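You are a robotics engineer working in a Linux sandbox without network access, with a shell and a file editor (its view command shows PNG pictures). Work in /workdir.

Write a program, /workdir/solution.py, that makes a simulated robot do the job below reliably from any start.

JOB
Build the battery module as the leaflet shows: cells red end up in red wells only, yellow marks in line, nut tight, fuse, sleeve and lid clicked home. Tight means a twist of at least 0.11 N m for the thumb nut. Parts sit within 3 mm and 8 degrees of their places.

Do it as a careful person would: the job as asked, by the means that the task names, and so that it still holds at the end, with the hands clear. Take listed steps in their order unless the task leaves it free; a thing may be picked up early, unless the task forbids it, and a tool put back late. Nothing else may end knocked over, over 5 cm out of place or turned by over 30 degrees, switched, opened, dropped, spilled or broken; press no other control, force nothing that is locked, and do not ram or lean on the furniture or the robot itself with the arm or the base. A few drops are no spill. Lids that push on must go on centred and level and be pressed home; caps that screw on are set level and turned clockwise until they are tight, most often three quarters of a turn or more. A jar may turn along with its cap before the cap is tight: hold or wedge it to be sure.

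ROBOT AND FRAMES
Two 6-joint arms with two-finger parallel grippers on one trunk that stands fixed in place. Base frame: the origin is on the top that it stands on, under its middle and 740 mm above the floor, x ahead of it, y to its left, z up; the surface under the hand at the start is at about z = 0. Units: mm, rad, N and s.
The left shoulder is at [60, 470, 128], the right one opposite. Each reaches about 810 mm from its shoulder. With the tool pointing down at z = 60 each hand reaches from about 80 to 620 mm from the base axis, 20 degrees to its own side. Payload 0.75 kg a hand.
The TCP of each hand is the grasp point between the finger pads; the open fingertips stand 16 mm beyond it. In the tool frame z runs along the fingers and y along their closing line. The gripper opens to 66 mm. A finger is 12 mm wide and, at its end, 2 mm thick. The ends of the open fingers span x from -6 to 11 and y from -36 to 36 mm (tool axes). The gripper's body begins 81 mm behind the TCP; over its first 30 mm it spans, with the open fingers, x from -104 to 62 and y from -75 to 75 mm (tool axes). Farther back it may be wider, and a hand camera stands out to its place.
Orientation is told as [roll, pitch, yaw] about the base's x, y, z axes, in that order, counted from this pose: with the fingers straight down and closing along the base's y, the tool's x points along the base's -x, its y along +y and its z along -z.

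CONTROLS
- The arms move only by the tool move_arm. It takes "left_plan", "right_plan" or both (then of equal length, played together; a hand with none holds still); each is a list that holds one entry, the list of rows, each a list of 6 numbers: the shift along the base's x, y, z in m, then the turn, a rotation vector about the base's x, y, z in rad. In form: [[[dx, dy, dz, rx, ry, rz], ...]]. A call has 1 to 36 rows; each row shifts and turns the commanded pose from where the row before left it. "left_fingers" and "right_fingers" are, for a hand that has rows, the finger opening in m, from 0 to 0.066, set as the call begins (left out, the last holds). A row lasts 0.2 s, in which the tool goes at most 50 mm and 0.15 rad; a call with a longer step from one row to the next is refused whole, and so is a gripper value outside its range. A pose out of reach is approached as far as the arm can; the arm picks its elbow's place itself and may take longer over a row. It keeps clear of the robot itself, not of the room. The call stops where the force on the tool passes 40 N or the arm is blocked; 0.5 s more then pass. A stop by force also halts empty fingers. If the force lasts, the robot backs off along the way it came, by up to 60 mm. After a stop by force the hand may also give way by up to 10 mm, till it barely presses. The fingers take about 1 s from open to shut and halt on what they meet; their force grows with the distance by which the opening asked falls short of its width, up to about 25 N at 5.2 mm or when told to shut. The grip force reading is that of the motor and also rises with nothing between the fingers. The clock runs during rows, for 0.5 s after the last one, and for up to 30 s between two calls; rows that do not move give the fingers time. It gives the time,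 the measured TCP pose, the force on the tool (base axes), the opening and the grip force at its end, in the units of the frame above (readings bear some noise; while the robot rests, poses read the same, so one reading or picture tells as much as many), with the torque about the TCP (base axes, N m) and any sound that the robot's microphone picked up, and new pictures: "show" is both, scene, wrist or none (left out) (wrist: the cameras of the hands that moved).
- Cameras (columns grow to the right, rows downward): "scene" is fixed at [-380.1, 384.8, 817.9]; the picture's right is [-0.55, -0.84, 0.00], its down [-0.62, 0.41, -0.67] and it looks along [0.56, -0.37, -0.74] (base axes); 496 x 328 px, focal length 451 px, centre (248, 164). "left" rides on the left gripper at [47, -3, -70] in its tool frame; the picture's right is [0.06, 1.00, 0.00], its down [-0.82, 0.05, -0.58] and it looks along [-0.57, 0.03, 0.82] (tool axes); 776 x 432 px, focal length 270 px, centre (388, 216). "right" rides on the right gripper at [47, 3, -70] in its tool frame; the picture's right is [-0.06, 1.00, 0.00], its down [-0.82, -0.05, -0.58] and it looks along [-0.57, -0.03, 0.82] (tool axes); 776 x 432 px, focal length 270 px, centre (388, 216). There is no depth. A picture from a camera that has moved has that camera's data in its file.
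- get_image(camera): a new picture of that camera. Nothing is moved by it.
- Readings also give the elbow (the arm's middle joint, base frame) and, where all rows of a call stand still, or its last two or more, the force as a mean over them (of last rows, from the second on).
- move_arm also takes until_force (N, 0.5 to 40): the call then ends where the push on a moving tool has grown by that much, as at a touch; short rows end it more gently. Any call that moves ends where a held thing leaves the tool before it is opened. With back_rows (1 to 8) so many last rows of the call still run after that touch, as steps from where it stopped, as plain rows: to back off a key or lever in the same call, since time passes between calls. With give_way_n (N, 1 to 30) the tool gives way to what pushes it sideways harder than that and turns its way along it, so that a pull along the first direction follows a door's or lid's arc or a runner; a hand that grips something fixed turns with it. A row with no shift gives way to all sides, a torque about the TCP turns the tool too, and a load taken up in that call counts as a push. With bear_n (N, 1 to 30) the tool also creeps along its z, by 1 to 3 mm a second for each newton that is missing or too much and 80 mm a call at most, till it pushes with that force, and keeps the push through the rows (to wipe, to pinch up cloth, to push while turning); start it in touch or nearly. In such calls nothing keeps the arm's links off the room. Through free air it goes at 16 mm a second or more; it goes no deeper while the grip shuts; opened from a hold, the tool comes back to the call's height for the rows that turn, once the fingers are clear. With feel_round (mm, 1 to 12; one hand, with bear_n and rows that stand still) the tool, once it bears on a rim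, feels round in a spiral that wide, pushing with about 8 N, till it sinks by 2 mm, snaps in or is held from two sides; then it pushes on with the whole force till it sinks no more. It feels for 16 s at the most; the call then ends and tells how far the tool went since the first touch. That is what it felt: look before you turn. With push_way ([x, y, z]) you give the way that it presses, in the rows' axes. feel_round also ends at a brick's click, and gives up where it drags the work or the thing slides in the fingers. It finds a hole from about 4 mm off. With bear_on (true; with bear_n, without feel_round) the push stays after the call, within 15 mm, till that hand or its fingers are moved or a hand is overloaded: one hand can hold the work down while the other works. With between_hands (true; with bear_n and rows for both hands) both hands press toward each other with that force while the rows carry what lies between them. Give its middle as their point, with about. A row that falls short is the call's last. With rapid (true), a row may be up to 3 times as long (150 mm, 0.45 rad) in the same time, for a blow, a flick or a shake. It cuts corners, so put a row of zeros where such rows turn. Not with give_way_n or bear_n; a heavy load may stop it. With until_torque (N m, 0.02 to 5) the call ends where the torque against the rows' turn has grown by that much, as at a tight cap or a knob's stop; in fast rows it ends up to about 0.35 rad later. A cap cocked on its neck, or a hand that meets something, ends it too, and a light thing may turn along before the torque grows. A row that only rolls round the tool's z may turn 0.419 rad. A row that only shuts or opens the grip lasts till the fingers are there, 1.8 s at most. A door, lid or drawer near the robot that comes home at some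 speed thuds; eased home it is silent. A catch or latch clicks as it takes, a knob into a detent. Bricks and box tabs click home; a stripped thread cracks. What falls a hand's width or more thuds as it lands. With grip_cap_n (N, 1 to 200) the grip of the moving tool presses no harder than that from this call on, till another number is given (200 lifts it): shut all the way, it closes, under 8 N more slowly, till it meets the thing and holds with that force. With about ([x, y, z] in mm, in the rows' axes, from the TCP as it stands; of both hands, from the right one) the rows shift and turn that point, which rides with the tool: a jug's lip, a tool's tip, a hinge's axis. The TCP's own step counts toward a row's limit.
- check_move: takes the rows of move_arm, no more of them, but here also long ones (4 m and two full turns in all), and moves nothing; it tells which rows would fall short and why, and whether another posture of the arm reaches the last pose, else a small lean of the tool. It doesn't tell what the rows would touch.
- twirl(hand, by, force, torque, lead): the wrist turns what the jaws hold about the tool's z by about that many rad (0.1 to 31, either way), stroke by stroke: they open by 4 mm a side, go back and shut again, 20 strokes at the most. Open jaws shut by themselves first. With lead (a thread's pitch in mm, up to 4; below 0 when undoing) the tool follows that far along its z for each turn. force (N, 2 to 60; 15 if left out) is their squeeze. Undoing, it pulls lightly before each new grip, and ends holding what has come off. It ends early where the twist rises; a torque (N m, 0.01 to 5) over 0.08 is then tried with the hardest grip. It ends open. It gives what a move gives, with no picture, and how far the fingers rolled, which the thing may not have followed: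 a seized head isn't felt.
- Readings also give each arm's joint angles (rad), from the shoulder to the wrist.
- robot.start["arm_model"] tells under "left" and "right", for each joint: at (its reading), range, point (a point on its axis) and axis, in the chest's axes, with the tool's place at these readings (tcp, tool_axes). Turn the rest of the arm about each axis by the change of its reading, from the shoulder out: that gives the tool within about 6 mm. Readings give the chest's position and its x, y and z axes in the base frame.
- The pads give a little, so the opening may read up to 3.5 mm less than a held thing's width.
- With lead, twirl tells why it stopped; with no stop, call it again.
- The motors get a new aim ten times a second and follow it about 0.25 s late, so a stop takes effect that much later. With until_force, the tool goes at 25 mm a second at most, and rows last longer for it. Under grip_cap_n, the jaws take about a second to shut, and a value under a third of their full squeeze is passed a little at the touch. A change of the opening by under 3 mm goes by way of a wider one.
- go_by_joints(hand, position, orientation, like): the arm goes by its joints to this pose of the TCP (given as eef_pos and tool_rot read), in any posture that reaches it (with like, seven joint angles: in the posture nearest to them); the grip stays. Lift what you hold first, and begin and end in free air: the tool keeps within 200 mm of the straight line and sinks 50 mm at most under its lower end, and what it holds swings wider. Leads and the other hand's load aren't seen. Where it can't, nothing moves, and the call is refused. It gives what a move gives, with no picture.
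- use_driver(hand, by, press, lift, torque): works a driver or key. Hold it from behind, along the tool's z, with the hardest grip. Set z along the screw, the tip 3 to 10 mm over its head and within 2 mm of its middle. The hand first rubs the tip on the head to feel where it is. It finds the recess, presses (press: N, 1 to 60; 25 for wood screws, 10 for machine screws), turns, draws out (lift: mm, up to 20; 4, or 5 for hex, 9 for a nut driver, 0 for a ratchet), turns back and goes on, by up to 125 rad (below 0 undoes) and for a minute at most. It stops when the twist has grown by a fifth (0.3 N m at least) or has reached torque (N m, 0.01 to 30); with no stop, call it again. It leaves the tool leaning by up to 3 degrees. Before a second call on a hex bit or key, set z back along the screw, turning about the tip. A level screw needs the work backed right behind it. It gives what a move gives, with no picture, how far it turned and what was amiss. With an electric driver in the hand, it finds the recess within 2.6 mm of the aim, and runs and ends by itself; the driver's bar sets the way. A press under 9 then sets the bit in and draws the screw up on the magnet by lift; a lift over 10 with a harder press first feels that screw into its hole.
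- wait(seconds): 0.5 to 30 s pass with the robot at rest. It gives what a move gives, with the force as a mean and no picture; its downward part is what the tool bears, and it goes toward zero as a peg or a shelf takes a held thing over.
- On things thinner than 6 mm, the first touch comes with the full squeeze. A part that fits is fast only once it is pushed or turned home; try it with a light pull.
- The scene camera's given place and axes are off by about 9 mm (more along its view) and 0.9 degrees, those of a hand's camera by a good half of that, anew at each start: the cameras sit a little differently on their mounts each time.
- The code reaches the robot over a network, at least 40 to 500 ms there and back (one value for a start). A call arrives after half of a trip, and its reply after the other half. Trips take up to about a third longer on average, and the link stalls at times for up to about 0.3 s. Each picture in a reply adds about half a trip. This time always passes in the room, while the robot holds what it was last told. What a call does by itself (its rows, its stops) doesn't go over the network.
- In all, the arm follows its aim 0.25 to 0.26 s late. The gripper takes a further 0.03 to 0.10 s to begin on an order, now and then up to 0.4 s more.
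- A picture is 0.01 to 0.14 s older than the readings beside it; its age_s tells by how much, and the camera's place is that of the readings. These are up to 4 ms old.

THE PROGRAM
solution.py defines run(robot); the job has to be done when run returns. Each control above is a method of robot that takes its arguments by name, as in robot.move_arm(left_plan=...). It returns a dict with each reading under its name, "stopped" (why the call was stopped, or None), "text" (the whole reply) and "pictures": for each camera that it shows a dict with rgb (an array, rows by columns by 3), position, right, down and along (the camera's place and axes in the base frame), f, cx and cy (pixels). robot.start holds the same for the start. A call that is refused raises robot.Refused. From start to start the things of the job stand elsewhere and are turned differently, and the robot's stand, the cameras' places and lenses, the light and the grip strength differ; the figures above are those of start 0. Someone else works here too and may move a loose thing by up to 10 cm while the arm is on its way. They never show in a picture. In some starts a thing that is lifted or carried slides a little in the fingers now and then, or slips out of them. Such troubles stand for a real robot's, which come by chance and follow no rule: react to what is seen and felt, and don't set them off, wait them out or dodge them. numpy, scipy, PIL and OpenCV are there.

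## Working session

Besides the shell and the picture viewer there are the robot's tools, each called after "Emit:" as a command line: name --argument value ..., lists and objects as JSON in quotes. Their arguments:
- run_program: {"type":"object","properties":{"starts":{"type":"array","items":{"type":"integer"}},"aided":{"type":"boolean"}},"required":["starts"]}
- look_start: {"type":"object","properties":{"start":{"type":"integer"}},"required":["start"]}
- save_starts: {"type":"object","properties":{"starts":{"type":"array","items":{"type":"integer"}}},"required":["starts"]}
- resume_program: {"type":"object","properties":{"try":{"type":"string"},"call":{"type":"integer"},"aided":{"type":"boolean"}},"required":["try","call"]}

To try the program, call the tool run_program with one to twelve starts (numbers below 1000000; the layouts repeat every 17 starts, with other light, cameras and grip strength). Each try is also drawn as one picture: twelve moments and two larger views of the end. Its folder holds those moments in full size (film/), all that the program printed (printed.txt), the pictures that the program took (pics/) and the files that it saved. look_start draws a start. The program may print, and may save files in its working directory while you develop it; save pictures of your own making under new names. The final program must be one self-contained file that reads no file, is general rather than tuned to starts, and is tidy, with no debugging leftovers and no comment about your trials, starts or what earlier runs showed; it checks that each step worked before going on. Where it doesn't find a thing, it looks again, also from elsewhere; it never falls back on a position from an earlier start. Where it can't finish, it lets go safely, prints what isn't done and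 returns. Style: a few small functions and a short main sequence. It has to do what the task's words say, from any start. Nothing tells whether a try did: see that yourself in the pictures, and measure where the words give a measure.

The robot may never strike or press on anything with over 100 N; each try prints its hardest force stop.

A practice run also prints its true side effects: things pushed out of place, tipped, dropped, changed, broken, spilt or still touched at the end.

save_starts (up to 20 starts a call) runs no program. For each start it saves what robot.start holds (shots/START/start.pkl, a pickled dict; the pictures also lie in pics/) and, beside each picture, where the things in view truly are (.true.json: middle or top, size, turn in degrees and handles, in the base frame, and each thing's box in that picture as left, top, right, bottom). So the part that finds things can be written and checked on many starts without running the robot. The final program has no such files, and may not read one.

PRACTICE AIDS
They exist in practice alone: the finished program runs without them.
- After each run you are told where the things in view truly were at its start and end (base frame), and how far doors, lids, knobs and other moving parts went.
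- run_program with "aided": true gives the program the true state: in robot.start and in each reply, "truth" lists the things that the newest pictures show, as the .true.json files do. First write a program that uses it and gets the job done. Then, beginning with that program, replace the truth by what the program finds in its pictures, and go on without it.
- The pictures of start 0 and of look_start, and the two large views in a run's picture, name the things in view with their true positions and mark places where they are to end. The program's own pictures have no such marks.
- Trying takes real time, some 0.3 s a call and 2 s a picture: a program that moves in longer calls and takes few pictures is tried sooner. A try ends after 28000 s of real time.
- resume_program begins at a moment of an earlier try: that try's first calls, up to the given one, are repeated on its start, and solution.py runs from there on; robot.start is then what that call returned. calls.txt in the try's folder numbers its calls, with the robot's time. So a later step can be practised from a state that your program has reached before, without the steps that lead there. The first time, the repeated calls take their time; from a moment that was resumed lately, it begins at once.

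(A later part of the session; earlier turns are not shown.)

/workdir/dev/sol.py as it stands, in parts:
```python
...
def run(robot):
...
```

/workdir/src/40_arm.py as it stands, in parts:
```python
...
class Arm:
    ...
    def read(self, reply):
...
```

Emit:
run_program --starts '[112,113,114,115,116,117,118,119,120,121,122,123]' --aided false

```text
start 112: the program ran to its end; ended at 1205 s after 738 calls; force stops 0; side effects: none; picture: runs/059_start112/film.png
truly, at the start (base frame, mm): battery cell middle [125.0, 329.0, 35.0], turned -26.0 degrees; battery cell middle [298.0, 241.0, 43.0], turned -64.0 degrees; battery cell middle [322.0, 309.0, 43.0], turned -64.0 degrees; battery cell middle [320.0, 196.0, 43.0], turned -64.0 degrees; battery cell middle [367.0, 219.0, 43.0], turned -64.0 degrees; battery cell middle [225.0, -107.0, 35.0], turned 64.0 degrees; battery cell middle [344.0, 264.0, 43.0], turned -64.0 degrees; link plate middle [116.0, 160.0, 25.0], turned -26.0 degrees; contact pillar middle [88.0, -257.0, 8.0], turned 10.0 degrees; control board middle [306.0, -202.0, 15.0], turned -165.0 degrees; thumb nut middle [328.0, -118.0, 10.0], turned 17.0 degrees; pink fuse middle [122.0, -344.0, 12.0], turned 6.0 degrees; module sleeve middle [441.0, -51.0, 68.0], turned -150.0 degrees; module lid middle [368.0, -363.0, 8.0], turned -166.0 degrees; cell board middle [332.0, 230.0, 11.0], turned -64.0 degrees; module foot middle [281.0, 0.0, 31.0], turned -90.0 degrees
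truly, at the end (base frame, mm): module sleeve middle [285.0, 0.0, 93.0], turned -90.0 degrees; module lid middle [285.0, 0.0, 161.0], turned -91.0 degrees; parts board middle [245.0, -242.0, 8.0], turned -91.0 degrees; cell board middle [328.0, 233.0, 11.0], turned -62.0 degrees; ring binder middle [660.0, -600.0, 159.0], turned -88.0 degrees; pencil middle [693.0, -444.0, 89.0], turned -29.0 degrees; pen middle [696.0, -475.0, 75.0], turned 29.0 degrees

start 113: the program ran to its end; ended at 1158 s after 702 calls; force stops 0; side effects: none; picture: runs/059_start113/film.png
truly, at the start (base frame, mm): battery cell middle [334.0, 236.0, 43.0], turned -74.0 degrees; battery cell middle [312.0, 125.0, 43.0], turned -74.0 degrees; battery cell middle [361.0, 140.0, 43.0], turned -74.0 degrees; battery cell middle [247.0, -166.0, 35.0], turned -145.0 degrees; battery cell middle [348.0, 188.0, 43.0], turned -74.0 degrees; link plate middle [119.0, -216.0, 25.0], turned -22.0 degrees; contact pillar middle [107.0, -33.0, 8.0], turned -152.0 degrees; control board middle [231.0, -478.0, 13.0], turned 55.0 degrees; thumb nut middle [498.0, -441.0, 10.0], turned 106.0 degrees; pink fuse middle [317.0, -177.0, 12.0], turned 53.0 degrees; module sleeve middle [403.0, -180.0, 68.0], turned 14.0 degrees; module lid middle [511.0, -322.0, 8.0], turned -87.0 degrees; cell board middle [330.0, 157.0, 11.0], turned -74.0 degrees; module foot middle [281.0, -50.0, 31.0], turned -90.0 degrees; parts board middle [282.0, -370.0, 8.0], turned -92.0 degrees; leaflet middle [629.0, 23.0, 133.0], turned -104.0 degrees
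truly, at the end (base frame, mm): module sleeve middle [285.0, -50.0, 93.0], turned -90.0 degrees; module lid middle [285.0, -50.0, 161.0], turned -90.0 degrees; parts board middle [282.0, -370.0, 8.0], turned -92.0 degrees; cell board middle [325.0, 162.0, 11.0], turned -73.0 degrees; ring binder middle [660.0, -650.0, 159.0], turned -88.0 degrees; pencil middle [693.0, -494.0, 89.0], turned -29.0 degrees; pen middle [696.0, -525.0, 75.0], turned 29.0 degrees

start 114: the program ran to its end; ended at 1181 s after 739 calls; force stops 0; side effects: none; picture: runs/059_start114/film.png
truly, at the start (base frame, mm): battery cell middle [90.0, 172.0, 35.0], turned 30.0 degrees; battery cell middle [261.0, 236.0, 43.0], turned -86.0 degrees; battery cell middle [309.0, 289.0, 43.0], turned -86.0 degrees; battery cell middle [264.0, 186.0, 43.0], turned -86.0 degrees; battery cell middle [316.0, 189.0, 43.0], turned -86.0 degrees; battery cell middle [182.0, 37.0, 35.0], turned -109.0 degrees; battery cell middle [312.0, 239.0, 43.0], turned -86.0 degrees; link plate middle [143.0, -220.0, 25.0], turned 71.0 degrees; contact pillar middle [475.0, -173.0, 8.0], turned 43.0 degrees; contact pillar middle [301.0, -146.0, 8.0], turned 146.0 degrees; control board middle [453.0, -367.0, 18.0], turned 66.0 degrees; thumb nut middle [372.0, -494.0, 10.0], turned -107.0 degrees; pink fuse middle [161.0, -313.0, 12.0], turned -12.0 degrees; module sleeve middle [384.0, -196.0, 68.0], turned 8.0 degrees; module lid middle [402.0, -361.0, 8.0], turned -98.0 degrees; cell board middle [288.0, 212.0, 11.0], turned -86.0 degrees
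truly, at the end (base frame, mm): module sleeve middle [285.0, -50.0, 93.0], turned -89.0 degrees; module lid middle [285.0, -50.0, 161.0], turned -90.0 degrees; parts board middle [260.0, -345.0, 8.0], turned -90.0 degrees; cell board middle [286.0, 216.0, 11.0], turned -85.0 degrees; ring binder middle [660.0, -650.0, 159.0], turned -88.0 degrees; pencil middle [693.0, -494.0, 89.0], turned -29.0 degrees; pen middle [696.0, -525.0, 75.0], turned 29.0 degrees

start 115: the program ran to its end; ended at 1355 s after 701 calls; force stops 0; side effects: none; picture: runs/059_start115/film.png
truly, at the start (base frame, mm): battery cell middle [163.0, 184.0, 35.0], turned -26.0 degrees; battery cell middle [255.0, 244.0, 43.0], turned -91.0 degrees; battery cell middle [308.0, 293.0, 43.0], turned -91.0 degrees; battery cell middle [255.0, 194.0, 43.0], turned -91.0 degrees; battery cell middle [307.0, 194.0, 43.0], turned -91.0 degrees; battery cell middle [181.0, 83.0, 35.0], turned 172.0 degrees; battery cell middle [307.0, 243.0, 43.0], turned -91.0 degrees; link plate middle [374.0, 47.0, 25.0], turned -163.0 degrees; contact pillar middle [460.0, -213.0, 8.0], turned -75.0 degrees; contact pillar middle [210.0, -120.0, 8.0], turned 30.0 degrees; control board middle [112.0, -37.0, 8.0], turned 156.0 degrees; thumb nut middle [145.0, -151.0, 10.0], turned 55.0 degrees; pink fuse middle [244.0, -167.0, 12.0], turned -170.0 degrees; module sleeve middle [343.0, -171.0, 68.0], turned -108.0 degrees; module lid middle [445.0, -338.0, 8.0], turned -12.0 degrees; module foot middle [231.0, 0.0, 31.0], turned -90.0 degrees
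truly, at the end (base frame, mm): module sleeve middle [235.0, 0.0, 93.0], turned -90.0 degrees; module lid middle [235.0, 0.0, 161.0], turned 90.0 degrees; parts board middle [210.0, -295.0, 8.0], turned -90.0 degrees; cell board middle [279.0, 221.0, 11.0], turned -90.0 degrees; ring binder middle [610.0, -600.0, 159.0], turned -88.0 degrees; pencil middle [643.0, -444.0, 89.0], turned -29.0 degrees; pen middle [646.0, -475.0, 75.0], turned 29.0 degrees; pen middle [669.0, -488.0, 75.0], turned 91.0 degrees; marker pen middle [673.0, -443.0, 72.0], turned 17.0 degrees; pen pot middle [670.0, -460.0, 49.0], turned -90.0 degrees; pencil middle [698.0, -476.0, 89.0], turned 150.0 degrees; pen middle [695.0, -446.0, 75.0], turned -152.0 degrees

start 116: the program ran to its end; ended at 1224 s after 734 calls; force stops 0; side effects: none; picture: runs/059_start116/film.png
truly, at the start (base frame, mm): battery cell middle [135.0, 316.0, 35.0], turned -58.0 degrees; battery cell middle [128.0, 146.0, 35.0], turned -27.0 degrees; battery cell middle [400.0, 241.0, 43.0], turned -109.0 degrees; battery cell middle [318.0, 163.0, 43.0], turned -109.0 degrees; battery cell middle [367.0, 146.0, 43.0], turned -109.0 degrees; battery cell middle [194.0, -140.0, 35.0], turned 56.0 degrees; battery cell middle [384.0, 194.0, 43.0], turned -109.0 degrees; link plate middle [396.0, -75.0, 25.0], turned -83.0 degrees; control board middle [585.0, -278.0, 16.0], turned 55.0 degrees; thumb nut middle [411.0, -366.0, 10.0], turned 83.0 degrees; pink fuse middle [309.0, -192.0, 12.0], turned -37.0 degrees; module sleeve middle [382.0, -238.0, 68.0], turned -85.0 degrees; module lid middle [584.0, -343.0, 8.0], turned 8.0 degrees; module foot middle [281.0, -50.0, 31.0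], turned -90.0 degrees; cell board middle [351.0, 178.0, 11.0], turned -109.0 degrees; parts board middle [260.0, -345.0, 8.0], turned -90.0 degrees
truly, at the end (base frame, mm): module sleeve middle [285.0, -50.0, 93.0], turned -90.0 degrees; module lid middle [285.0, -50.0, 161.0], turned 90.0 degrees; parts board middle [260.0, -345.0, 8.0], turned -90.0 degrees; cell board middle [347.0, 181.0, 11.0], turned -109.0 degrees; ring binder middle [660.0, -650.0, 159.0], turned -88.0 degrees; pencil middle [693.0, -494.0, 89.0], turned -29.0 degrees; pen middle [696.0, -525.0, 75.0], turned 29.0 degrees

start 117: the program ran to its end; ended at 1375 s after 740 calls; force stops 0; side effects: none; picture: runs/059_start117/film.png
truly, at the start (base frame, mm): battery cell middle [132.0, 272.0, 35.0], turned -57.0 degrees; battery cell middle [314.0, 390.0, 43.0], turned -88.0 degrees; battery cell middle [364.0, 442.0, 43.0], turned -88.0 degrees; battery cell middle [316.0, 340.0, 43.0], turned -88.0 degrees; battery cell middle [368.0, 342.0, 43.0], turned -88.0 degrees; battery cell middle [153.0, 154.0, 35.0], turned -39.0 degrees; battery cell middle [366.0, 392.0, 43.0], turned -88.0 degrees; link plate middle [277.0, -38.0, 25.0], turned -16.0 degrees; contact pillar middle [351.0, 23.0, 8.0], turned 172.0 degrees; control board middle [314.0, -254.0, 12.0], turned -163.0 degrees; thumb nut middle [189.0, -250.0, 18.0], turned -38.0 degrees; pink fuse middle [364.0, -43.0, 12.0], turned -153.0 degrees; module sleeve middle [460.0, -32.0, 68.0], turned -50.0 degrees; module lid middle [462.0, -197.0, 8.0], turned -118.0 degrees; ring binder middle [660.0, -500.0, 159.0], turned -88.0 degrees; cell board middle [341.0, 366.0, 11.0], turned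 -88.0 degrees
truly, at the end (base frame, mm): module sleeve middle [285.0, 100.0, 93.0], turned -94.0 degrees; module lid middle [285.0, 100.0, 161.0], turned -93.0 degrees; cell board middle [338.0, 366.0, 11.0], turned -88.0 degrees; leaflet middle [518.0, 272.0, 133.0], turned -93.0 degrees; parts board middle [217.0, -198.0, 8.0], turned -80.0 degrees; ring binder middle [660.0, -500.0, 159.0], turned -88.0 degrees; module foot middle [281.0, 100.0, 31.0], turned -91.0 degrees; pencil middle [693.0, -344.0, 89.0], turned -29.0 degrees; pen middle [696.0, -375.0, 75.0], turned 29.0 degrees

start 118: the program ran to its end; ended at 1314 s after 820 calls; force stops 0; side effects: none; picture: runs/059_start118/film.png
truly, at the start (base frame, mm): battery cell middle [264.0, 451.0, 35.0], turned 73.0 degrees; battery cell middle [336.0, 301.0, 43.0], turned -99.0 degrees; battery cell middle [395.0, 342.0, 43.0], turned -99.0 degrees; battery cell middle [329.0, 251.0, 43.0], turned -99.0 degrees; battery cell middle [380.0, 244.0, 43.0], turned -99.0 degrees; battery cell middle [165.0, 168.0, 35.0], turned -140.0 degrees; battery cell middle [388.0, 293.0, 43.0], turned -99.0 degrees; link plate middle [414.0, 34.0, 25.0], turned -178.0 degrees; contact pillar middle [239.0, -186.0, 6.0], turned 2.0 degrees; contact pillar middle [156.0, 69.0, 8.0], turned 27.0 degrees; control board middle [292.0, -364.0, 18.0], turned 47.0 degrees; thumb nut middle [191.0, -252.0, 10.0], turned -68.0 degrees; pink fuse middle [286.0, -208.0, 20.0], turned -45.0 degrees; module sleeve middle [383.0, -90.0, 68.0], turned 103.0 degrees; module lid middle [455.0, -277.0, 8.0], turned 143.0 degrees; module foot middle [281.0, 50.0, 31.0], turned -90.0 degrees
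truly, at the end (base frame, mm): battery cell middle [263.0, 62.0, 60.0], turned -99.0 degrees; battery cell middle [262.0, 38.0, 60.0], turned -109.0 degrees; link plate middle [284.0, 51.0, 110.0], turned -91.0 degrees; contact pillar middle [262.0, 52.0, 107.0], turned -13.0 degrees; control board middle [284.0, 51.0, 122.0], turned -91.0 degrees; thumb nut middle [284.0, 51.0, 133.0], turned -40.0 degrees; pink fuse middle [283.0, 23.0, 135.0], turned -92.0 degrees; module sleeve middle [284.0, 50.0, 93.0], turned -92.0 degrees; module lid middle [284.0, 49.0, 161.0], turned -95.0 degrees; cell board middle [354.0, 274.0, 11.0], turned -98.0 degrees; parts board middle [303.0, -272.0, 8.0], turned -75.0 degrees; ring binder middle [660.0, -550.0, 159.0], turned -88.0 degrees; leaflet middle [574.0, 160.0, 133.0], turned -91.0 degrees; pencil middle [693.0, -394.0, 89.0], turned -29.0 degrees; pen middle [696.0, -425.0, 75.0], turned 29.0 degrees

start 119: the program ran to its end; ended at 1159 s after 702 calls; force stops 0; side effects: none; picture: runs/059_start119/film.png
truly, at the start (base frame, mm): battery cell middle [82.0, 242.0, 35.0], turned -32.0 degrees; battery cell middle [245.0, 208.0, 43.0], turned -58.0 degrees; battery cell middle [263.0, 278.0, 43.0], turned -58.0 degrees; battery cell middle [272.0, 166.0, 43.0], turned -58.0 degrees; battery cell middle [316.0, 193.0, 43.0], turned -58.0 degrees; battery cell middle [105.0, 27.0, 35.0], turned -120.0 degrees; battery cell middle [289.0, 236.0, 43.0], turned -58.0 degrees; link plate middle [76.0, -181.0, 25.0], turned 12.0 degrees; contact pillar middle [181.0, -215.0, 8.0], turned 57.0 degrees; contact pillar middle [343.0, 54.0, 8.0], turned 147.0 degrees; control board middle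 [304.0, -422.0, 8.0], turned -164.0 degrees; thumb nut middle [119.0, -331.0, 10.0], turned 142.0 degrees; pink fuse middle [443.0, -184.0, 12.0], turned -112.0 degrees; module sleeve middle [329.0, -214.0, 68.0], turned -82.0 degrees; module lid middle [388.0, -405.0, 8.0], turned 49.0 degrees; module foot middle [231.0, -50.0, 31.0], turned -90.0 degrees
truly, at the end (base frame, mm): module sleeve middle [235.0, -50.0, 93.0], turned -90.0 degrees; module lid middle [235.0, -50.0, 161.0], turned 89.0 degrees; parts board middle [210.0, -345.0, 8.0], turned -90.0 degrees; cell board middle [278.0, 203.0, 11.0], turned -57.0 degrees; ring binder middle [610.0, -650.0, 159.0], turned -88.0 degrees; pencil middle [643.0, -494.0, 89.0], turned -29.0 degrees; pen middle [646.0, -525.0, 75.0], turned 29.0 degrees; marker pen middle [673.0, -493.0, 72.0], turned 17.0 degrees; pen middle [669.0, -538.0, 75.0], turned 91.0 degrees; pen pot middle [670.0, -510.0, 49.0], turned -90.0 degrees; pen middle [695.0, -496.0, 75.0], turned -152.0 degrees

start 120: the program ran to its end; ended at 1278 s after 796 calls; force stops 0; side effects: none; picture: runs/059_start120/film.png
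truly, at the start (base frame, mm): battery cell middle [152.0, 289.0, 35.0], turned 97.0 degrees; battery cell middle [106.0, 194.0, 35.0], turned -45.0 degrees; battery cell middle [365.0, 301.0, 43.0], turned -100.0 degrees; battery cell middle [296.0, 211.0, 43.0], turned -100.0 degrees; battery cell middle [348.0, 202.0, 43.0], turned -100.0 degrees; battery cell middle [127.0, -5.0, 35.0], turned -151.0 degrees; battery cell middle [356.0, 251.0, 43.0], turned -100.0 degrees; link plate middle [238.0, -84.0, 25.0], turned -3.0 degrees; contact pillar middle [223.0, -166.0, 16.0], turned 155.0 degrees; contact pillar middle [152.0, 41.0, 8.0], turned -97.0 degrees; control board middle [375.0, -239.0, 23.0], turned -49.0 degrees; pink fuse middle [308.0, -259.0, 6.0], turned 147.0 degrees; module sleeve middle [386.0, -95.0, 68.0], turned -88.0 degrees; module lid middle [381.0, -242.0, 8.0], turned -49.0 degrees; module foot middle [281.0, 50.0, 31.0], turned -90.0 degrees; cell board middle [326.0, 231.0, 11.0], turned -100.0 degrees
truly, at the end (base frame, mm): link plate middle [284.0, 50.0, 110.0], turned -92.0 degrees; control board middle [284.0, 50.0, 122.0], turned -91.0 degrees; thumb nut middle [284.0, 50.0, 133.0], turned -45.0 degrees; pink fuse middle [283.0, 22.0, 136.0], turned 90.0 degrees; module sleeve middle [284.0, 50.0, 93.0], turned -90.0 degrees; module lid middle [284.0, 50.0, 161.0], turned -90.0 degrees; cell board middle [320.0, 236.0, 11.0], turned -99.0 degrees; parts board middle [224.0, -237.0, 8.0], turned -78.0 degrees; ring binder middle [660.0, -550.0, 159.0], turned -88.0 degrees; leaflet middle [585.0, 172.0, 133.0], turned -101.0 degrees; pencil middle [693.0, -394.0, 89.0], turned -29.0 degrees; pen middle [696.0, -425.0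, 75.0], turned 29.0 degrees

start 121: the program ran to its end; ended at 1540 s after 759 calls; force stops 0; side effects: none; picture: runs/059_start121/film.png
truly, at the start (base frame, mm): battery cell middle [174.0, 366.0, 35.0], turned -21.0 degrees; battery cell middle [298.0, 312.0, 43.0], turned -95.0 degrees; battery cell middle [354.0, 356.0, 43.0], turned -95.0 degrees; battery cell middle [127.0, 243.0, 35.0], turned 123.0 degrees; battery cell middle [345.0, 257.0, 43.0], turned -95.0 degrees; battery cell middle [189.0, 33.0, 35.0], turned 134.0 degrees; battery cell middle [349.0, 307.0, 43.0], turned -95.0 degrees; link plate middle [166.0, 154.0, 25.0], turned 106.0 degrees; control board middle [488.0, -248.0, 16.0], turned -145.0 degrees; thumb nut middle [92.0, -16.0, 10.0], turned -157.0 degrees; pink fuse middle [362.0, -301.0, 12.0], turned -164.0 degrees; module sleeve middle [373.0, -83.0, 68.0], turned -70.0 degrees; module lid middle [441.0, -206.0, 8.0], turned -75.0 degrees; module foot middle [281.0, 50.0, 31.0], turned -90.0 degrees; cell board middle [321.0, 284.0, 11.0], turned -95.0 degrees; parts board middle [187.0, -227.0, 8.0], turned -109.0 degrees
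truly, at the end (base frame, mm): module sleeve middle [284.0, 50.0, 93.0], turned -90.0 degrees; module lid middle [284.0, 50.0, 161.0], turned -90.0 degrees; cell board middle [318.0, 286.0, 11.0], turned -95.0 degrees; parts board middle [187.0, -227.0, 8.0], turned -109.0 degrees; ring binder middle [660.0, -550.0, 159.0], turned -88.0 degrees; leaflet middle [602.0, 201.0, 133.0], turned -98.0 degrees; pencil middle [693.0, -394.0, 89.0], turned -29.0 degrees; pen middle [696.0, -425.0, 75.0], turned 29.0 degrees

start 122: the program ran to its end; ended at 1154 s after 684 calls; force stops 0; side effects: none; picture: runs/059_start122/film.png
truly, at the start (base frame, mm): battery cell middle [60.0, 288.0, 35.0], turned 179.0 degrees; battery cell middle [247.0, 250.0, 43.0], turned -77.0 degrees; battery cell middle [287.0, 311.0, 43.0], turned -77.0 degrees; battery cell middle [258.0, 202.0, 43.0], turned -77.0 degrees; battery cell middle [309.0, 213.0, 43.0], turned -77.0 degrees; battery cell middle [146.0, -65.0, 35.0], turned -111.0 degrees; battery cell middle [298.0, 262.0, 43.0], turned -77.0 degrees; link plate middle [28.0, 137.0, 25.0], turned 65.0 degrees; contact pillar middle [60.0, -232.0, 8.0], turned 54.0 degrees; contact pillar middle [111.0, -203.0, 8.0], turned 73.0 degrees; control board middle [205.0, -362.0, 16.0], turned 2.0 degrees; thumb nut middle [440.0, -373.0, 10.0], turned 86.0 degrees; pink fuse middle [153.0, 29.0, 12.0], turned -116.0 degrees; module sleeve middle [429.0, -134.0, 68.0], turned 166.0 degrees; module lid middle [416.0, -249.0, 8.0], turned -89.0 degrees; ring binder middle [610.0, -600.0, 159.0], turned -88.0 degrees
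truly, at the end (base frame, mm): module sleeve middle [235.0, 0.0, 93.0], turned -90.0 degrees; module lid middle [235.0, 0.0, 161.0], turned -90.0 degrees; parts board middle [224.0, -264.0, 8.0], turned -89.0 degrees; cell board middle [275.0, 235.0, 11.0], turned -76.0 degrees; ring binder middle [610.0, -600.0, 159.0], turned -88.0 degrees; pencil middle [643.0, -444.0, 89.0], turned -29.0 degrees; pen middle [646.0, -475.0, 75.0], turned 29.0 degrees; leaflet middle [542.0, 166.0, 133.0], turned -93.0 degrees; pen middle [669.0, -488.0, 75.0], turned 91.0 degrees; marker pen middle [673.0, -443.0, 72.0], turned 17.0 degrees; pen pot middle [671.0, -460.0, 49.0], turned -90.0 degrees; pencil middle [698.0, -475.0, 89.0], turned 150.0 degrees; pen middle [695.0, -446.0, 75.0], turned -152.0 degrees

start 123: the program ran to its end; ended at 1443 s after 795 calls; force stops 0; side effects: none; picture: runs/059_start123/film.png
truly, at the start (base frame, mm): battery cell middle [114.0, 324.0, 35.0], turned 66.0 degrees; battery cell middle [345.0, 283.0, 43.0], turned -110.0 degrees; battery cell middle [411.0, 312.0, 43.0], turned -110.0 degrees; battery cell middle [328.0, 236.0, 43.0], turned -110.0 degrees; battery cell middle [377.0, 218.0, 43.0], turned -110.0 degrees; battery cell middle [178.0, 83.0, 35.0], turned 96.0 degrees; battery cell middle [394.0, 265.0, 43.0], turned -110.0 degrees; link plate middle [248.0, -146.0, 25.0], turned -2.0 degrees; contact pillar middle [368.0, -396.0, 8.0], turned 122.0 degrees; control board middle [486.0, -256.0, 23.0], turned -48.0 degrees; thumb nut middle [163.0, 12.0, 10.0], turned -96.0 degrees; pink fuse middle [185.0, -248.0, 12.0], turned -65.0 degrees; module sleeve middle [407.0, -108.0,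 68.0], turned -7.0 degrees; module lid middle [494.0, -255.0, 8.0], turned -146.0 degrees; module foot middle [281.0, 0.0, 31.0], turned -90.0 degrees; parts board middle [260.0, -295.0, 8.0], turned -90.0 degrees
truly, at the end (base frame, mm): link plate middle [285.0, 0.0, 110.0], turned -90.0 degrees; control board middle [286.0, 0.0, 122.0], turned -91.0 degrees; thumb nut middle [285.0, 0.0, 133.0], turned -131.0 degrees; pink fuse middle [285.0, -27.0, 135.0], turned -94.0 degrees; module sleeve middle [285.0, 0.0, 93.0], turned -90.0 degrees; module lid middle [285.0, 0.0, 161.0], turned -90.0 degrees; parts board middle [260.0, -295.0, 8.0], turned -90.0 degrees; cell board middle [360.0, 252.0, 11.0], turned -110.0 degrees; ring binder middle [660.0, -600.0, 159.0], turned -88.0 degrees; pencil middle [693.0, -444.0, 89.0], turned -29.0 degrees; pen middle [696.0, -475.0, 75.0], turned 29.0 degrees
```

```bash
cd /workdir; cat dev/debug.py | head -90; cat dev/sounds.sh; ls runs/057_start88
```

```text
# ======== debug hooks
import pickle, time, traceback, sys
np.set_printoptions(suppress=True, precision=1, linewidth=170)
cv2.setNumThreads(1); LOG = []; MOVES = []; TAG = ['cal']; TRUTH = {}; STATES = []; BENCH = []
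NAMES = {'battery cell': CELL, 'link plate': PLATE, 'contact pillar': PILLAR, 'control board': BOARD, 'thumb nut': NUT, 'pink fuse': FUSE, 'module sleeve': SLEEVE, 'module lid': LID}
def look_logged(self):
    reply = self.listen(self.robot.get_image(camera=self.hand))
    p = reply['pictures'][self.hand]
    self.q = inverse(inv(self.shoulder) @ camera_pose(p) @ inv(self.given_mount))
    view = View(self, p); view.number = len(LOG)
    if reply.get('heard'): say('  look heard', reply['heard'])
    LOG.append(dict(f=p['f'], mount=self.given_mount, tag=TAG[0], hand=self.hand, q=self.q, opening=self.opening, errors=self.errors.copy(), truth=reply.get('truth'), fits=[], call=CALLS[0],
                    parts=[(p.kind.name, p.pose) for p in BENCH[0].built + BENCH[0].loose]))
    return view
Arm.look = look_logged
NOTES = open('notes.txt', 'w', buffering=1)
def say(*a): print(*a, file=NOTES)
_fit = seek_shape; _read = Arm.read; CALLS = [0]
def short(T): return np.r_[T[:3, 3], np.degrees(Rotation.from_matrix(T[:3, :3]).as_euler('xyz'))]
def caller(skip=('send', 'push', 'follow', 'read_logged', 'steer', 'fit_logged', 'sight', 'sight_load')):
    f = sys._getframe(1)
    while f.f_code.co_name in skip: f = f.f_back
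    return f.f_code.co_name
def read_logged(self, reply):
    _read(self, reply); h = self.hand
    if not hasattr(self, 'stand'): return
    MOVES.append((CALLS[0], h, caller(), inverse(self.aim), self.q.copy(), self.slack.copy(), reply[h + '_wrist_force'], reply[h + '_ft_torque'], bool(reply['stopped'])))
    extra = {k: v for k, v in reply.items() if not k.startswith(('left_', 'right_', 'chest', 'left joints', 'right joints')) and k not in ('clock', 'text', 'pictures', 'truth', 'arm_model', 'stops so far') and v}
    say(f"  {CALLS[0]} {h[0]} {caller():10}", short(self.tool @ pointing(0)), 'F', np.array(reply[h + '_wrist_force']), 'w', self.opening, f'tw {self.twist:.2f}' * (caller() == 'roll'), extra or '')
def fit_logged(view, shape, guess, *a, **k):
    views = [view]; f = _fit(view, shape, guess, *a, **k); name = next((k[:-6] for k, v in globals().items() if v is shape), 'other')
    if shape is not LANDMARK:
        LOG[views[0].number]['fits'].append((name, guess, f.pose, f.share))
        say(f"    v{views[0].number} fit {name} {f.share:.2f} n{f.count}", short(f.pose), 'd', between(guess, f.pose) / MILLI)
    return f
Arm.read = read_logged; seek_shape = fit_logged
class Enough(Exception): pass
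class Counted:
    def __init__(self, robot): self._r = robot
    def __getattr__(self, k):
        v = getattr(self._r, k)
        if k in ('start', 'Refused'): return v
        def call(**kw):
            CALLS[0] += 1
            if CALLS[0] > BUDGET[0]: raise Enough()
            return v(**kw)
        return call
BUDGET = [1100]
def trouble_init(self, text): Exception.__init__(self, text); say('TROUBLE', CALLS[0], str(text)[:110])
Trouble.__init__ = trouble_init
_survey, _choose, _do_step, _run, _bench = survey, choose, do_step, run, Bench.__init__
def bench_init(self, robot): BENCH.append(self); _bench(self, robot)
Bench.__init__ = bench_init
def survey(bench, views, lost=None):
    t = time.time(); _survey(bench, views, lost)
    say('SURVEY', f'v{views[0].number}..{len(LOG) - 1}', round(time.time() - t), 's', ' '.join(f"{p.kind.name.split()[-1][:3]}({p.middle[0]:.0f},{p.middle[1]:.0f},{p.middle[2]:.0f}" + (f"/{np.degrees(np.arccos(np.clip(p.pose[2, 2], -1, 1))):.0f}" if p.pose[2, 2] < .99 else '') + ')' for p in bench.loose))
def choose(bench, step):
    STATES.append(dict(call=CALLS[0], step=len(bench.built) - 2, arms=[dict(aim=a.aim, slack=a.slack, errors=a.errors, given_mount=a.given_mount) for a in bench.arms], table=cv2.imencode('.png', np.uint8(bench.table))[1], jig=bench.jig, failed=list(bench.failed), fixed=cv2.imencode('.png', np.uint16(bench.fixed))[1], bare=cv2.imencode('.png', bench.bare)[1], loose=[(p.kind.name, p.pose) for p in bench.loose], built=[(p.kind.name, p.pose) for p in bench.built]))
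    t = time.time(); p = _choose(bench, step)
    say('PLAN', CALLS[0], f'{p.cost:.1f} {time.time() - t:.0f}s', p.arm.hand, p.part.kind.name, 'build' if p.step else 'RELAY', *(short(X @ p.grip.pose @ pointing(0)).round() for X in (p.part.pose, p.goal)))
    return p
def do_step(bench, step):
    TAG[0] = str(len(bench.built) - 2); say('== step', TAG[0], step.kind.name, CALLS[0]); BUDGET[0] = min(CALLS[0] + STEP_BUDGET, TOTAL_BUDGET); _do_step(bench, step)
    say('truth', [(t['centre'], t['yaw'], t['tilt'], t['foot_top_z']) for t in LOG[-1]['truth'] or [] if NAMES.get(t['name']) is step.kind and norm(np.array(t['centre'][:2]) - bench.built[-1].pose[:2, 3]) < 14])
_lower, _shows = lower, shows
def lower(arm, step, seat, stop):
    ok = _lower(arm, step, seat, stop); f = sys._getframe(1).f_locals
    say('   level', round(arm.tool[2, 3] - seat[2], 1), 'offset', f['offset'][:2], 'miss', arm.tool[:2, 3] - seat[:2], ok); return ok
def shows(*a):
    value = _shows(*a); say('   shows', round(value, 2)); return value
STEP_BUDGET, TOTAL_BUDGET = 400, 1500
def run(robot):
    try: _run(Counted(robot))
    except Enough: print('call budget spent in step', TAG[0])
    except Exception: traceback.print_exc(file=sys.stdout)
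    import resource; say('peak MB', resource.getrusage(0).ru_maxrss // 1024, 'cpu', round(time.process_time()))
    pickle.dump(dict(views=LOG, states=STATES, moves=MOVES, errors={a.hand: a.errors for a in BENCH[0].arms}), open('log.pkl', 'wb'))
#!/bin/bash
for d in /workdir/runs/$1_start*; do echo -n "${d##*start}: "; grep -o "'heard': '[^']*'" $d/notes.txt | sed "s/'heard': //" | tr '\n' ' '; echo; done | cut -c1-200
calls.txt
film
film.png
log.pkl
notes.txt
pics
printed.txt
solution.py
```

```bash
cd /workdir && python3 - <<'EOF'
import glob,re
for d in sorted(glob.glob('runs/059_*')):
    c=[l.split() for l in open(d+'/calls.txt')]
    s=''.join('i' if x[3]=='get_image' else 'm' for x in c)
    print(d,len(open(d+'/printed.txt').read()),[(m.start()+1,c[m.start()][1],len(m.group())//2) for m in re.finditer('(mi){9,}',s)])
EOF
cat src/50_parts.py
```

```text
runs/059_start112 0 [(1, '5.0', 32)]
runs/059_start113 0 [(1, '5.0', 33)]
runs/059_start114 0 [(1, '5.0', 31)]
runs/059_start115 0 [(1, '5.1', 32)]
runs/059_start116 0 [(1, '5.0', 32)]
runs/059_start117 0 [(1, '5.1', 30)]
runs/059_start118 0 [(1, '5.0', 33)]
runs/059_start119 0 [(1, '5.0', 32)]
runs/059_start120 0 [(1, '5.0', 33), (717, '1143.5', 23)]
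runs/059_start121 0 [(1, '5.2', 32)]
runs/059_start122 0 [(1, '5.0', 32)]
runs/059_start123 0 [(1, '5.1', 32), (428, '702.7', 23), (714, '1289.2', 23)]

# ---------------------------------------------------------------- the parts and the leaflet's steps

Grip = collections.namedtuple('Grip', 'pose width opening')
# proof: the share of its edges that a picture has to show before a part is believed to be there
Kind = collections.namedtuple('Kind', 'name shape paints proof middle radius postures turns grips',
                              defaults=([], [np.eye(4)], []))
# place: the part's pose in its host's frame; entry: how far above that place it is first guided
Step = collections.namedtuple('Step', 'kind host place entry clicks')


class Part:
    def __init__(self, kind, pose):
        self.kind, self.pose = kind, pose

    @property
    def solids(self):
        return placed(self.kind.shape, self.pose)

    @property
    def middle(self):
        return carry(self.pose, self.kind.middle * UP)

    @property
    def spins(self):
        """Whether a turn about the upright leaves it the same."""
        return len(self.kind.turns) > 4 and abs(self.pose[2, 2]) > 0.9

    @property
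    def holder(self):
        """A screen for the end of a standing cell that may be in a socket of the cell board."""
        return [Rod('finger', -9, 24, 45, self.middle[:2])] if self.kind is CELL and self.spins else []

    def covers(self, point):
        x, y, z = carry(inv(self.pose), point)
        return np.hypot(x, y) < self.kind.radius + 3 and abs(z - self.kind.middle) < self.kind.middle + 3


def solids_near(parts, point):
    """The solids of those parts that may hide the point or stand behind it."""
    return [solid for part in parts if norm((part.middle - point)[:2]) < 70 + 2 * part.kind.radius
            for solid in part.solids]


def overturned(height):
    return shift(z=height) @ turn_x(np.pi)


def turns(count, height=None):
    """The poses in which a part is the same as before: turned and, with its height given, overturned."""
    return [turn_z(angle) @ end for angle in around(count) for end in ends(height)]


def ends(height):
    return [np.eye(4)] + ([overturned(height)] if height else [])


def grips(point, depth, width, spare, yaws, leans, height=None):
    """Holds on a point of a part, with the fingertips so deep beyond it; yaws and leans in degrees."""
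    return [Grip(end @ shift(*point) @ pointing(*np.radians(angles)) @ shift(z=depth - TIP), width, width + spare)
            for angles in itertools.product(yaws, leans) for end in ends(height)]


def tilted(tilts, rolls=(0,)):
    return [turn_z(yaw) @ turn_y(np.radians(tilt)) @ turn_z(np.radians(roll))
            for yaw, tilt, roll in itertools.product(around(12), tilts, rolls)]


# ways in which a part may rest, each with the mrad by which it may be tilted further
UPRIGHT, EITHER_END, TURNED = ([np.eye(4)], 15), (ends(1), 15), (tilted([0]), 15)
LYING, PROPPED, ASLANT = (tilted([90]), 15), (tilted([0]), 250), (tilted([25, 65, 115, 155]), 250)
TOPPLED, ON_A_SIDE = (tilted([75, 180]), 100), (tilted([90], (0, 90)), 15)

ANY_YAW, LEANS = range(0, 360, 15), (0, 15, -15, 30, -30, 45)
ANY_LEAN = LEANS + (-45, 60, -60, 85, -85)
JIG = Kind('jig', JIG_SHAPE, 'steel', proof=0.4, middle=14, radius=50)
FOOT = Kind('foot', FOOT_SHAPE, 'red', proof=0.4, middle=20, radius=43)
CELL = Kind('cell', CELL_SHAPE, 'teal', proof=0.4, middle=35, radius=11, postures=[EITHER_END, LYING],
            turns=turns(24), grips=grips((0, 0, 62), 8, 21, 16, ANY_YAW, ANY_LEAN, 70))
PLATE = Kind('link plate', PLATE_SHAPE, 'white', proof=0.5, middle=12, radius=38, postures=[TURNED],
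             grips=grips((0, 0, 25), 7, 14, 14, (0, 180), LEANS))
PILLAR = Kind('pillar', PILLAR_SHAPE, 'brass', proof=0.6, middle=8, radius=6, postures=[UPRIGHT, LYING],
              turns=turns(24, 16), grips=grips((0, 0, 11), 6, 12, 14, ANY_YAW, ANY_LEAN, 16))
BOARD = Kind('control board', BOARD_SHAPE, 'green', proof=0.3, middle=8, radius=32, postures=[PROPPED],
             grips=grips((0, 0, 5), 4, 55, 11, (90, 270), LEANS))
NUT = Kind('thumb nut', NUT_SHAPE, 'black dark', proof=0.65, middle=13, radius=12, postures=[UPRIGHT, TOPPLED],
           turns=turns(24), grips=grips((0, 0, 14), 4, 25, 14, ANY_YAW, ANY_LEAN + (135, -135)))
FUSE = Kind('fuse', FUSE_SHAPE, 'pink', proof=0.5, middle=12, radius=7, postures=[TURNED, ON_A_SIDE], turns=turns(2),
            grips=(grips((0, 0, 19), 7, 12, 16, (0, 180), ANY_LEAN, 24)
                   + grips((0, 0, 19), 7, 14, 14, (90, 270), ANY_LEAN, 24)))
SLEEVE = Kind('sleeve', SLEEVE_SHAPE, 'black', proof=0.4, middle=67, radius=43, postures=[TURNED, LYING],
              grips=[grip._replace(pose=turn @ grip.pose) for turn in turns(24)
                     for grip in grips((0, 41.5, 125), 10, 3, 16, (0, 180), LEANS)])
LID = Kind('lid', LID_SHAPE, 'slate', proof=0.5, middle=9, radius=43, postures=[TURNED],
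           turns=turns(2), grips=grips((0, 0, 11), 5, 8, 14, (90, 270), LEANS[:4]))
# holds on the lid's rim together with the sleeve's wall
RIM_GRIPS = [grip._replace(pose=grip.pose @ shift(-3)) for x in (-38.6, 38.6)
             for grip in grips((x, 0, 2.5), 0, 11, 17, (90, 270), LEANS[:3])]

STEPS = [*[Step(CELL, FOOT, shift(x, y, 25) @ (np.eye(4) if paint == 'red' else overturned(70)), 28, False)
           for x, y, paint in WELLS],
         Step(PLATE, FOOT, shift(z=85), 10, False),
         *[Step(PILLAR, PLATE, shift(*pin, 14), 27, False) for pin in PINS],
         Step(BOARD, PLATE, shift(z=30), 20, False),
         Step(NUT, BOARD, shift(z=8 + THREAD), 6, False),
         Step(FUSE, BOARD, shift(0, SOCKET, 8), 7, True),
         Step(SLEEVE, FOOT, shift(z=26), 7, True),
         Step(LID, SLEEVE, shift(z=128), 7, True)]
SLEEVE_OVER_STACK = Step(SLEEVE, PLATE, shift(z=-59), 97, False)
```

```bash
cd /workdir && for d in runs/05[237]_start*; do awk '/== step 12/{f=1} f&&/^truth/{print FILENAME, $0; exit}' $d/notes.txt; done | head -40; cat dev/mont.py; ls runs/059_start120/pics/*.png | tail -48 | xargs -n1 basename | tr '\n' ' '
```

```text
runs/052_start64/notes.txt truth [([233.0, -30.0, 148.0], -89.0, 1, [135.0, 160.0])]
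runs/052_start65/notes.txt truth [([280.0, -78.0, 148.0], 88.0, 1, [136.0, 160.0])]
runs/052_start67/notes.txt truth [([286.0, 23.0, 147.0], -91.0, 1, [135.0, 159.0])]
runs/052_start68/notes.txt truth [([236.0, -76.0, 148.0], 90.0, 2, [136.0, 160.0])]
runs/052_start70/notes.txt truth [([283.0, 23.0, 148.0], -92.0, 2, [136.0, 160.0])]
runs/052_start71/notes.txt truth [([235.0, -28.0, 148.0], 89.0, 1, [136.0, 160.0])]
runs/052_start72/notes.txt truth [([281.0, -23.0, 146.0], -92.0, 0, [134.0, 158.0])]
runs/052_start73/notes.txt truth [([235.0, -174.0, 148.0], -88.0, 1, [135.0, 160.0])]
runs/052_start74/notes.txt truth [([281.0, -28.0, 148.0], -91.0, 1, [136.0, 160.0])]
runs/052_start75/notes.txt truth [([285.0, -125.0, 148.0], -91.0, 1, [136.0, 161.0])]
runs/053_start76/notes.txt truth [([283.0, -30.0, 148.0], -93.0, 1, [136.0, 160.0])]
runs/053_start77/notes.txt truth [([186.0, -77.0, 148.0], 92.0, 1, [136.0, 160.0])]
runs/053_start78/notes.txt truth [([285.0, -27.0, 149.0], -92.0, 1, [137.0, 161.0])]
runs/053_start79/notes.txt truth [([285.0, -75.0, 148.0], 90.0, 1, [135.0, 160.0])]
runs/053_start80/notes.txt truth [([284.0, -76.0, 148.0], 89.0, 2, [135.0, 160.0])]
runs/053_start81/notes.txt truth [([236.0, -26.0, 148.0], -91.0, 2, [135.0, 160.0])]
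runs/053_start82/notes.txt truth [([280.0, -77.0, 148.0], -92.0, 2, [135.0, 160.0])]
runs/053_start83/notes.txt truth [([281.0, 70.0, 148.0], -92.0, 1, [136.0, 160.0])]
runs/053_start84/notes.txt truth [([283.0, 25.0, 149.0], -90.0, 2, [136.0, 161.0])]
runs/053_start86/notes.txt truth [([284.0, 23.0, 147.0], 87.0, 2, [134.0, 159.0])]
runs/053_start87/notes.txt truth [([287.0, 22.0, 147.0], -91.0, 3, [135.0, 160.0])]
runs/057_start88/notes.txt truth [([233.0, -27.0, 148.0], 89.0, 1, [136.0, 160.0])]
runs/057_start89/notes.txt truth [([284.0, -27.0, 148.0], -92.0, 0, [136.0, 160.0])]
runs/057_start90/notes.txt truth [([237.0, -175.0, 148.0], -89.0, 1, [136.0, 160.0])]
runs/057_start91/notes.txt truth [([282.0, -29.0, 148.0], -91.0, 0, [136.0, 160.0])]
runs/057_start92/notes.txt truth [([283.0, -127.0, 148.0], -89.0, 1, [136.0, 160.0])]
runs/057_start93/notes.txt truth [([281.0, -30.0, 149.0], -94.0, 1, [137.0, 161.0])]
runs/057_start94/notes.txt truth [([183.0, -78.0, 149.0], 89.0, 1, [137.0, 162.0])]
runs/057_start95/notes.txt truth [([285.0, -28.0, 149.0], -91.0, 1, [137.0, 161.0])]
runs/057_start96/notes.txt truth [([285.0, -79.0, 148.0], 88.0, 1, [136.0, 161.0])]
runs/057_start97/notes.txt truth [([284.0, -77.0, 148.0], 89.0, 1, [136.0, 160.0])]
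runs/057_start98/notes.txt truth [([233.0, -30.0, 148.0], -92.0, 3, [136.0, 161.0])]
runs/057_start99/notes.txt truth [([283.0, -82.0, 147.0], 91.0, 1, [135.0, 159.0])]
import sys,cv2,numpy as np
# usage: mont.py out cols scale rot180 files...
out,cols,scale,rot=sys.argv[1],int(sys.argv[2]),float(sys.argv[3]),int(sys.argv[4])
ims=[]
for f in sys.argv[5:]:
    crop=None
    if ':' in f:
        f,c=f.split(':'); crop=list(map(int,c.split(',')))
    im=cv2.imread(f)
    if crop: im=im[crop[1]:crop[3],crop[0]:crop[2]]
    if rot: im=im[::-1,::-1]
    im=cv2.resize(im,None,fx=scale,fy=scale,interpolation=cv2.INTER_CUBIC if scale>1 else cv2.INTER_AREA)
    cv2.putText(im,f.split('/')[-1][:-4],(3,12),0,0.45,(0,255,255),1)
    ims.append(im)
h=max(i.shape[0] for i in ims); w=max(i.shape[1] for i in ims)
ims=[np.pad(i,((0,h-i.shape[0]),(0,w-i.shape[1]),(0,0))) for i in ims]
while len(ims)%cols: ims.append(ims[0]*0)
cv2.imwrite(out,np.vstack([np.hstack(ims[i:i+cols]) for i in range(0,len(ims),cols)]))
656_right.png 658_right.png 664_right.png 667_right.png 682_right.png 684_right.png 690_right.png 692_right.png 694_right.png 698_right.png 718_right.png 720_right.png 727_right.png 730_left.png 732_left.png 737_left.png 750_left.png 752_left.png 756_left.png 772_left.png 774_left.png 776_left.png 778_left.png 780_left.png 782_left.png 784_left.png 786_left.png 788_right.png 790_right.png 792_right.png 795_right.png 797_right.png 799_right.png 801_right.png 803_right.png 805_left.png 807_left.png 809_left.png 811_left.png 813_left.png 815_left.png 817_left.png 820_right.png 822_right.png 828_right.png 831_right.png 833_right.png 836_right.png 
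```

```bash
cd /workdir && cat > dev/before.py <<'EOF'
import sys, glob, subprocess
out, n = sys.argv[1], int(sys.argv[2]); files = []
for spec in sys.argv[3:]:
    d, call = spec.split(':'); d = 'runs/' + d
    calls = [int(l.split()[0]) for l in open(d + '/calls.txt') if 'get_image' in l]
    pics = sorted((p for p in glob.glob(d + '/pics/*.png') if '/000_' not in p), key=lambda p: int(p.split('/')[-1].split('_')[0]))
    assert len(calls) == len(pics), (len(calls), len(pics))
    sel = [(c, p) for c, p in zip(calls, pics) if c < int(call)][-n:]
    print(d, [c for c, p in sel]); files += [p for c, p in sel]
subprocess.run(['python', 'dev/mont.py', out, str(n), '0.45', '1'] + files)
EOF
python3 dev/before.py tmp/m1.png 4 059_start120:717 059_start123:428 059_start123:714 058_start106:655 058_start110:658; python3 dev/before.py tmp/m2.png 4 058_start103:191 058_start108:466 058_start109:112 058_start109:186 058_start111:72
```

```text
runs/059_start120 [684, 697, 699, 703]
runs/059_start123 [410, 412, 414, 419]
runs/059_start123 [680, 695, 697, 702]
runs/058_start106 [622, 636, 638, 643]
runs/058_start110 [625, 639, 641, 645]
runs/058_start103 [177, 179, 181, 187]
runs/058_start108 [453, 455, 457, 464]
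runs/058_start109 [98, 100, 102, 108]
runs/058_start109 [160, 162, 169, 171]
runs/058_start111 [58, 60, 62, 68]
```

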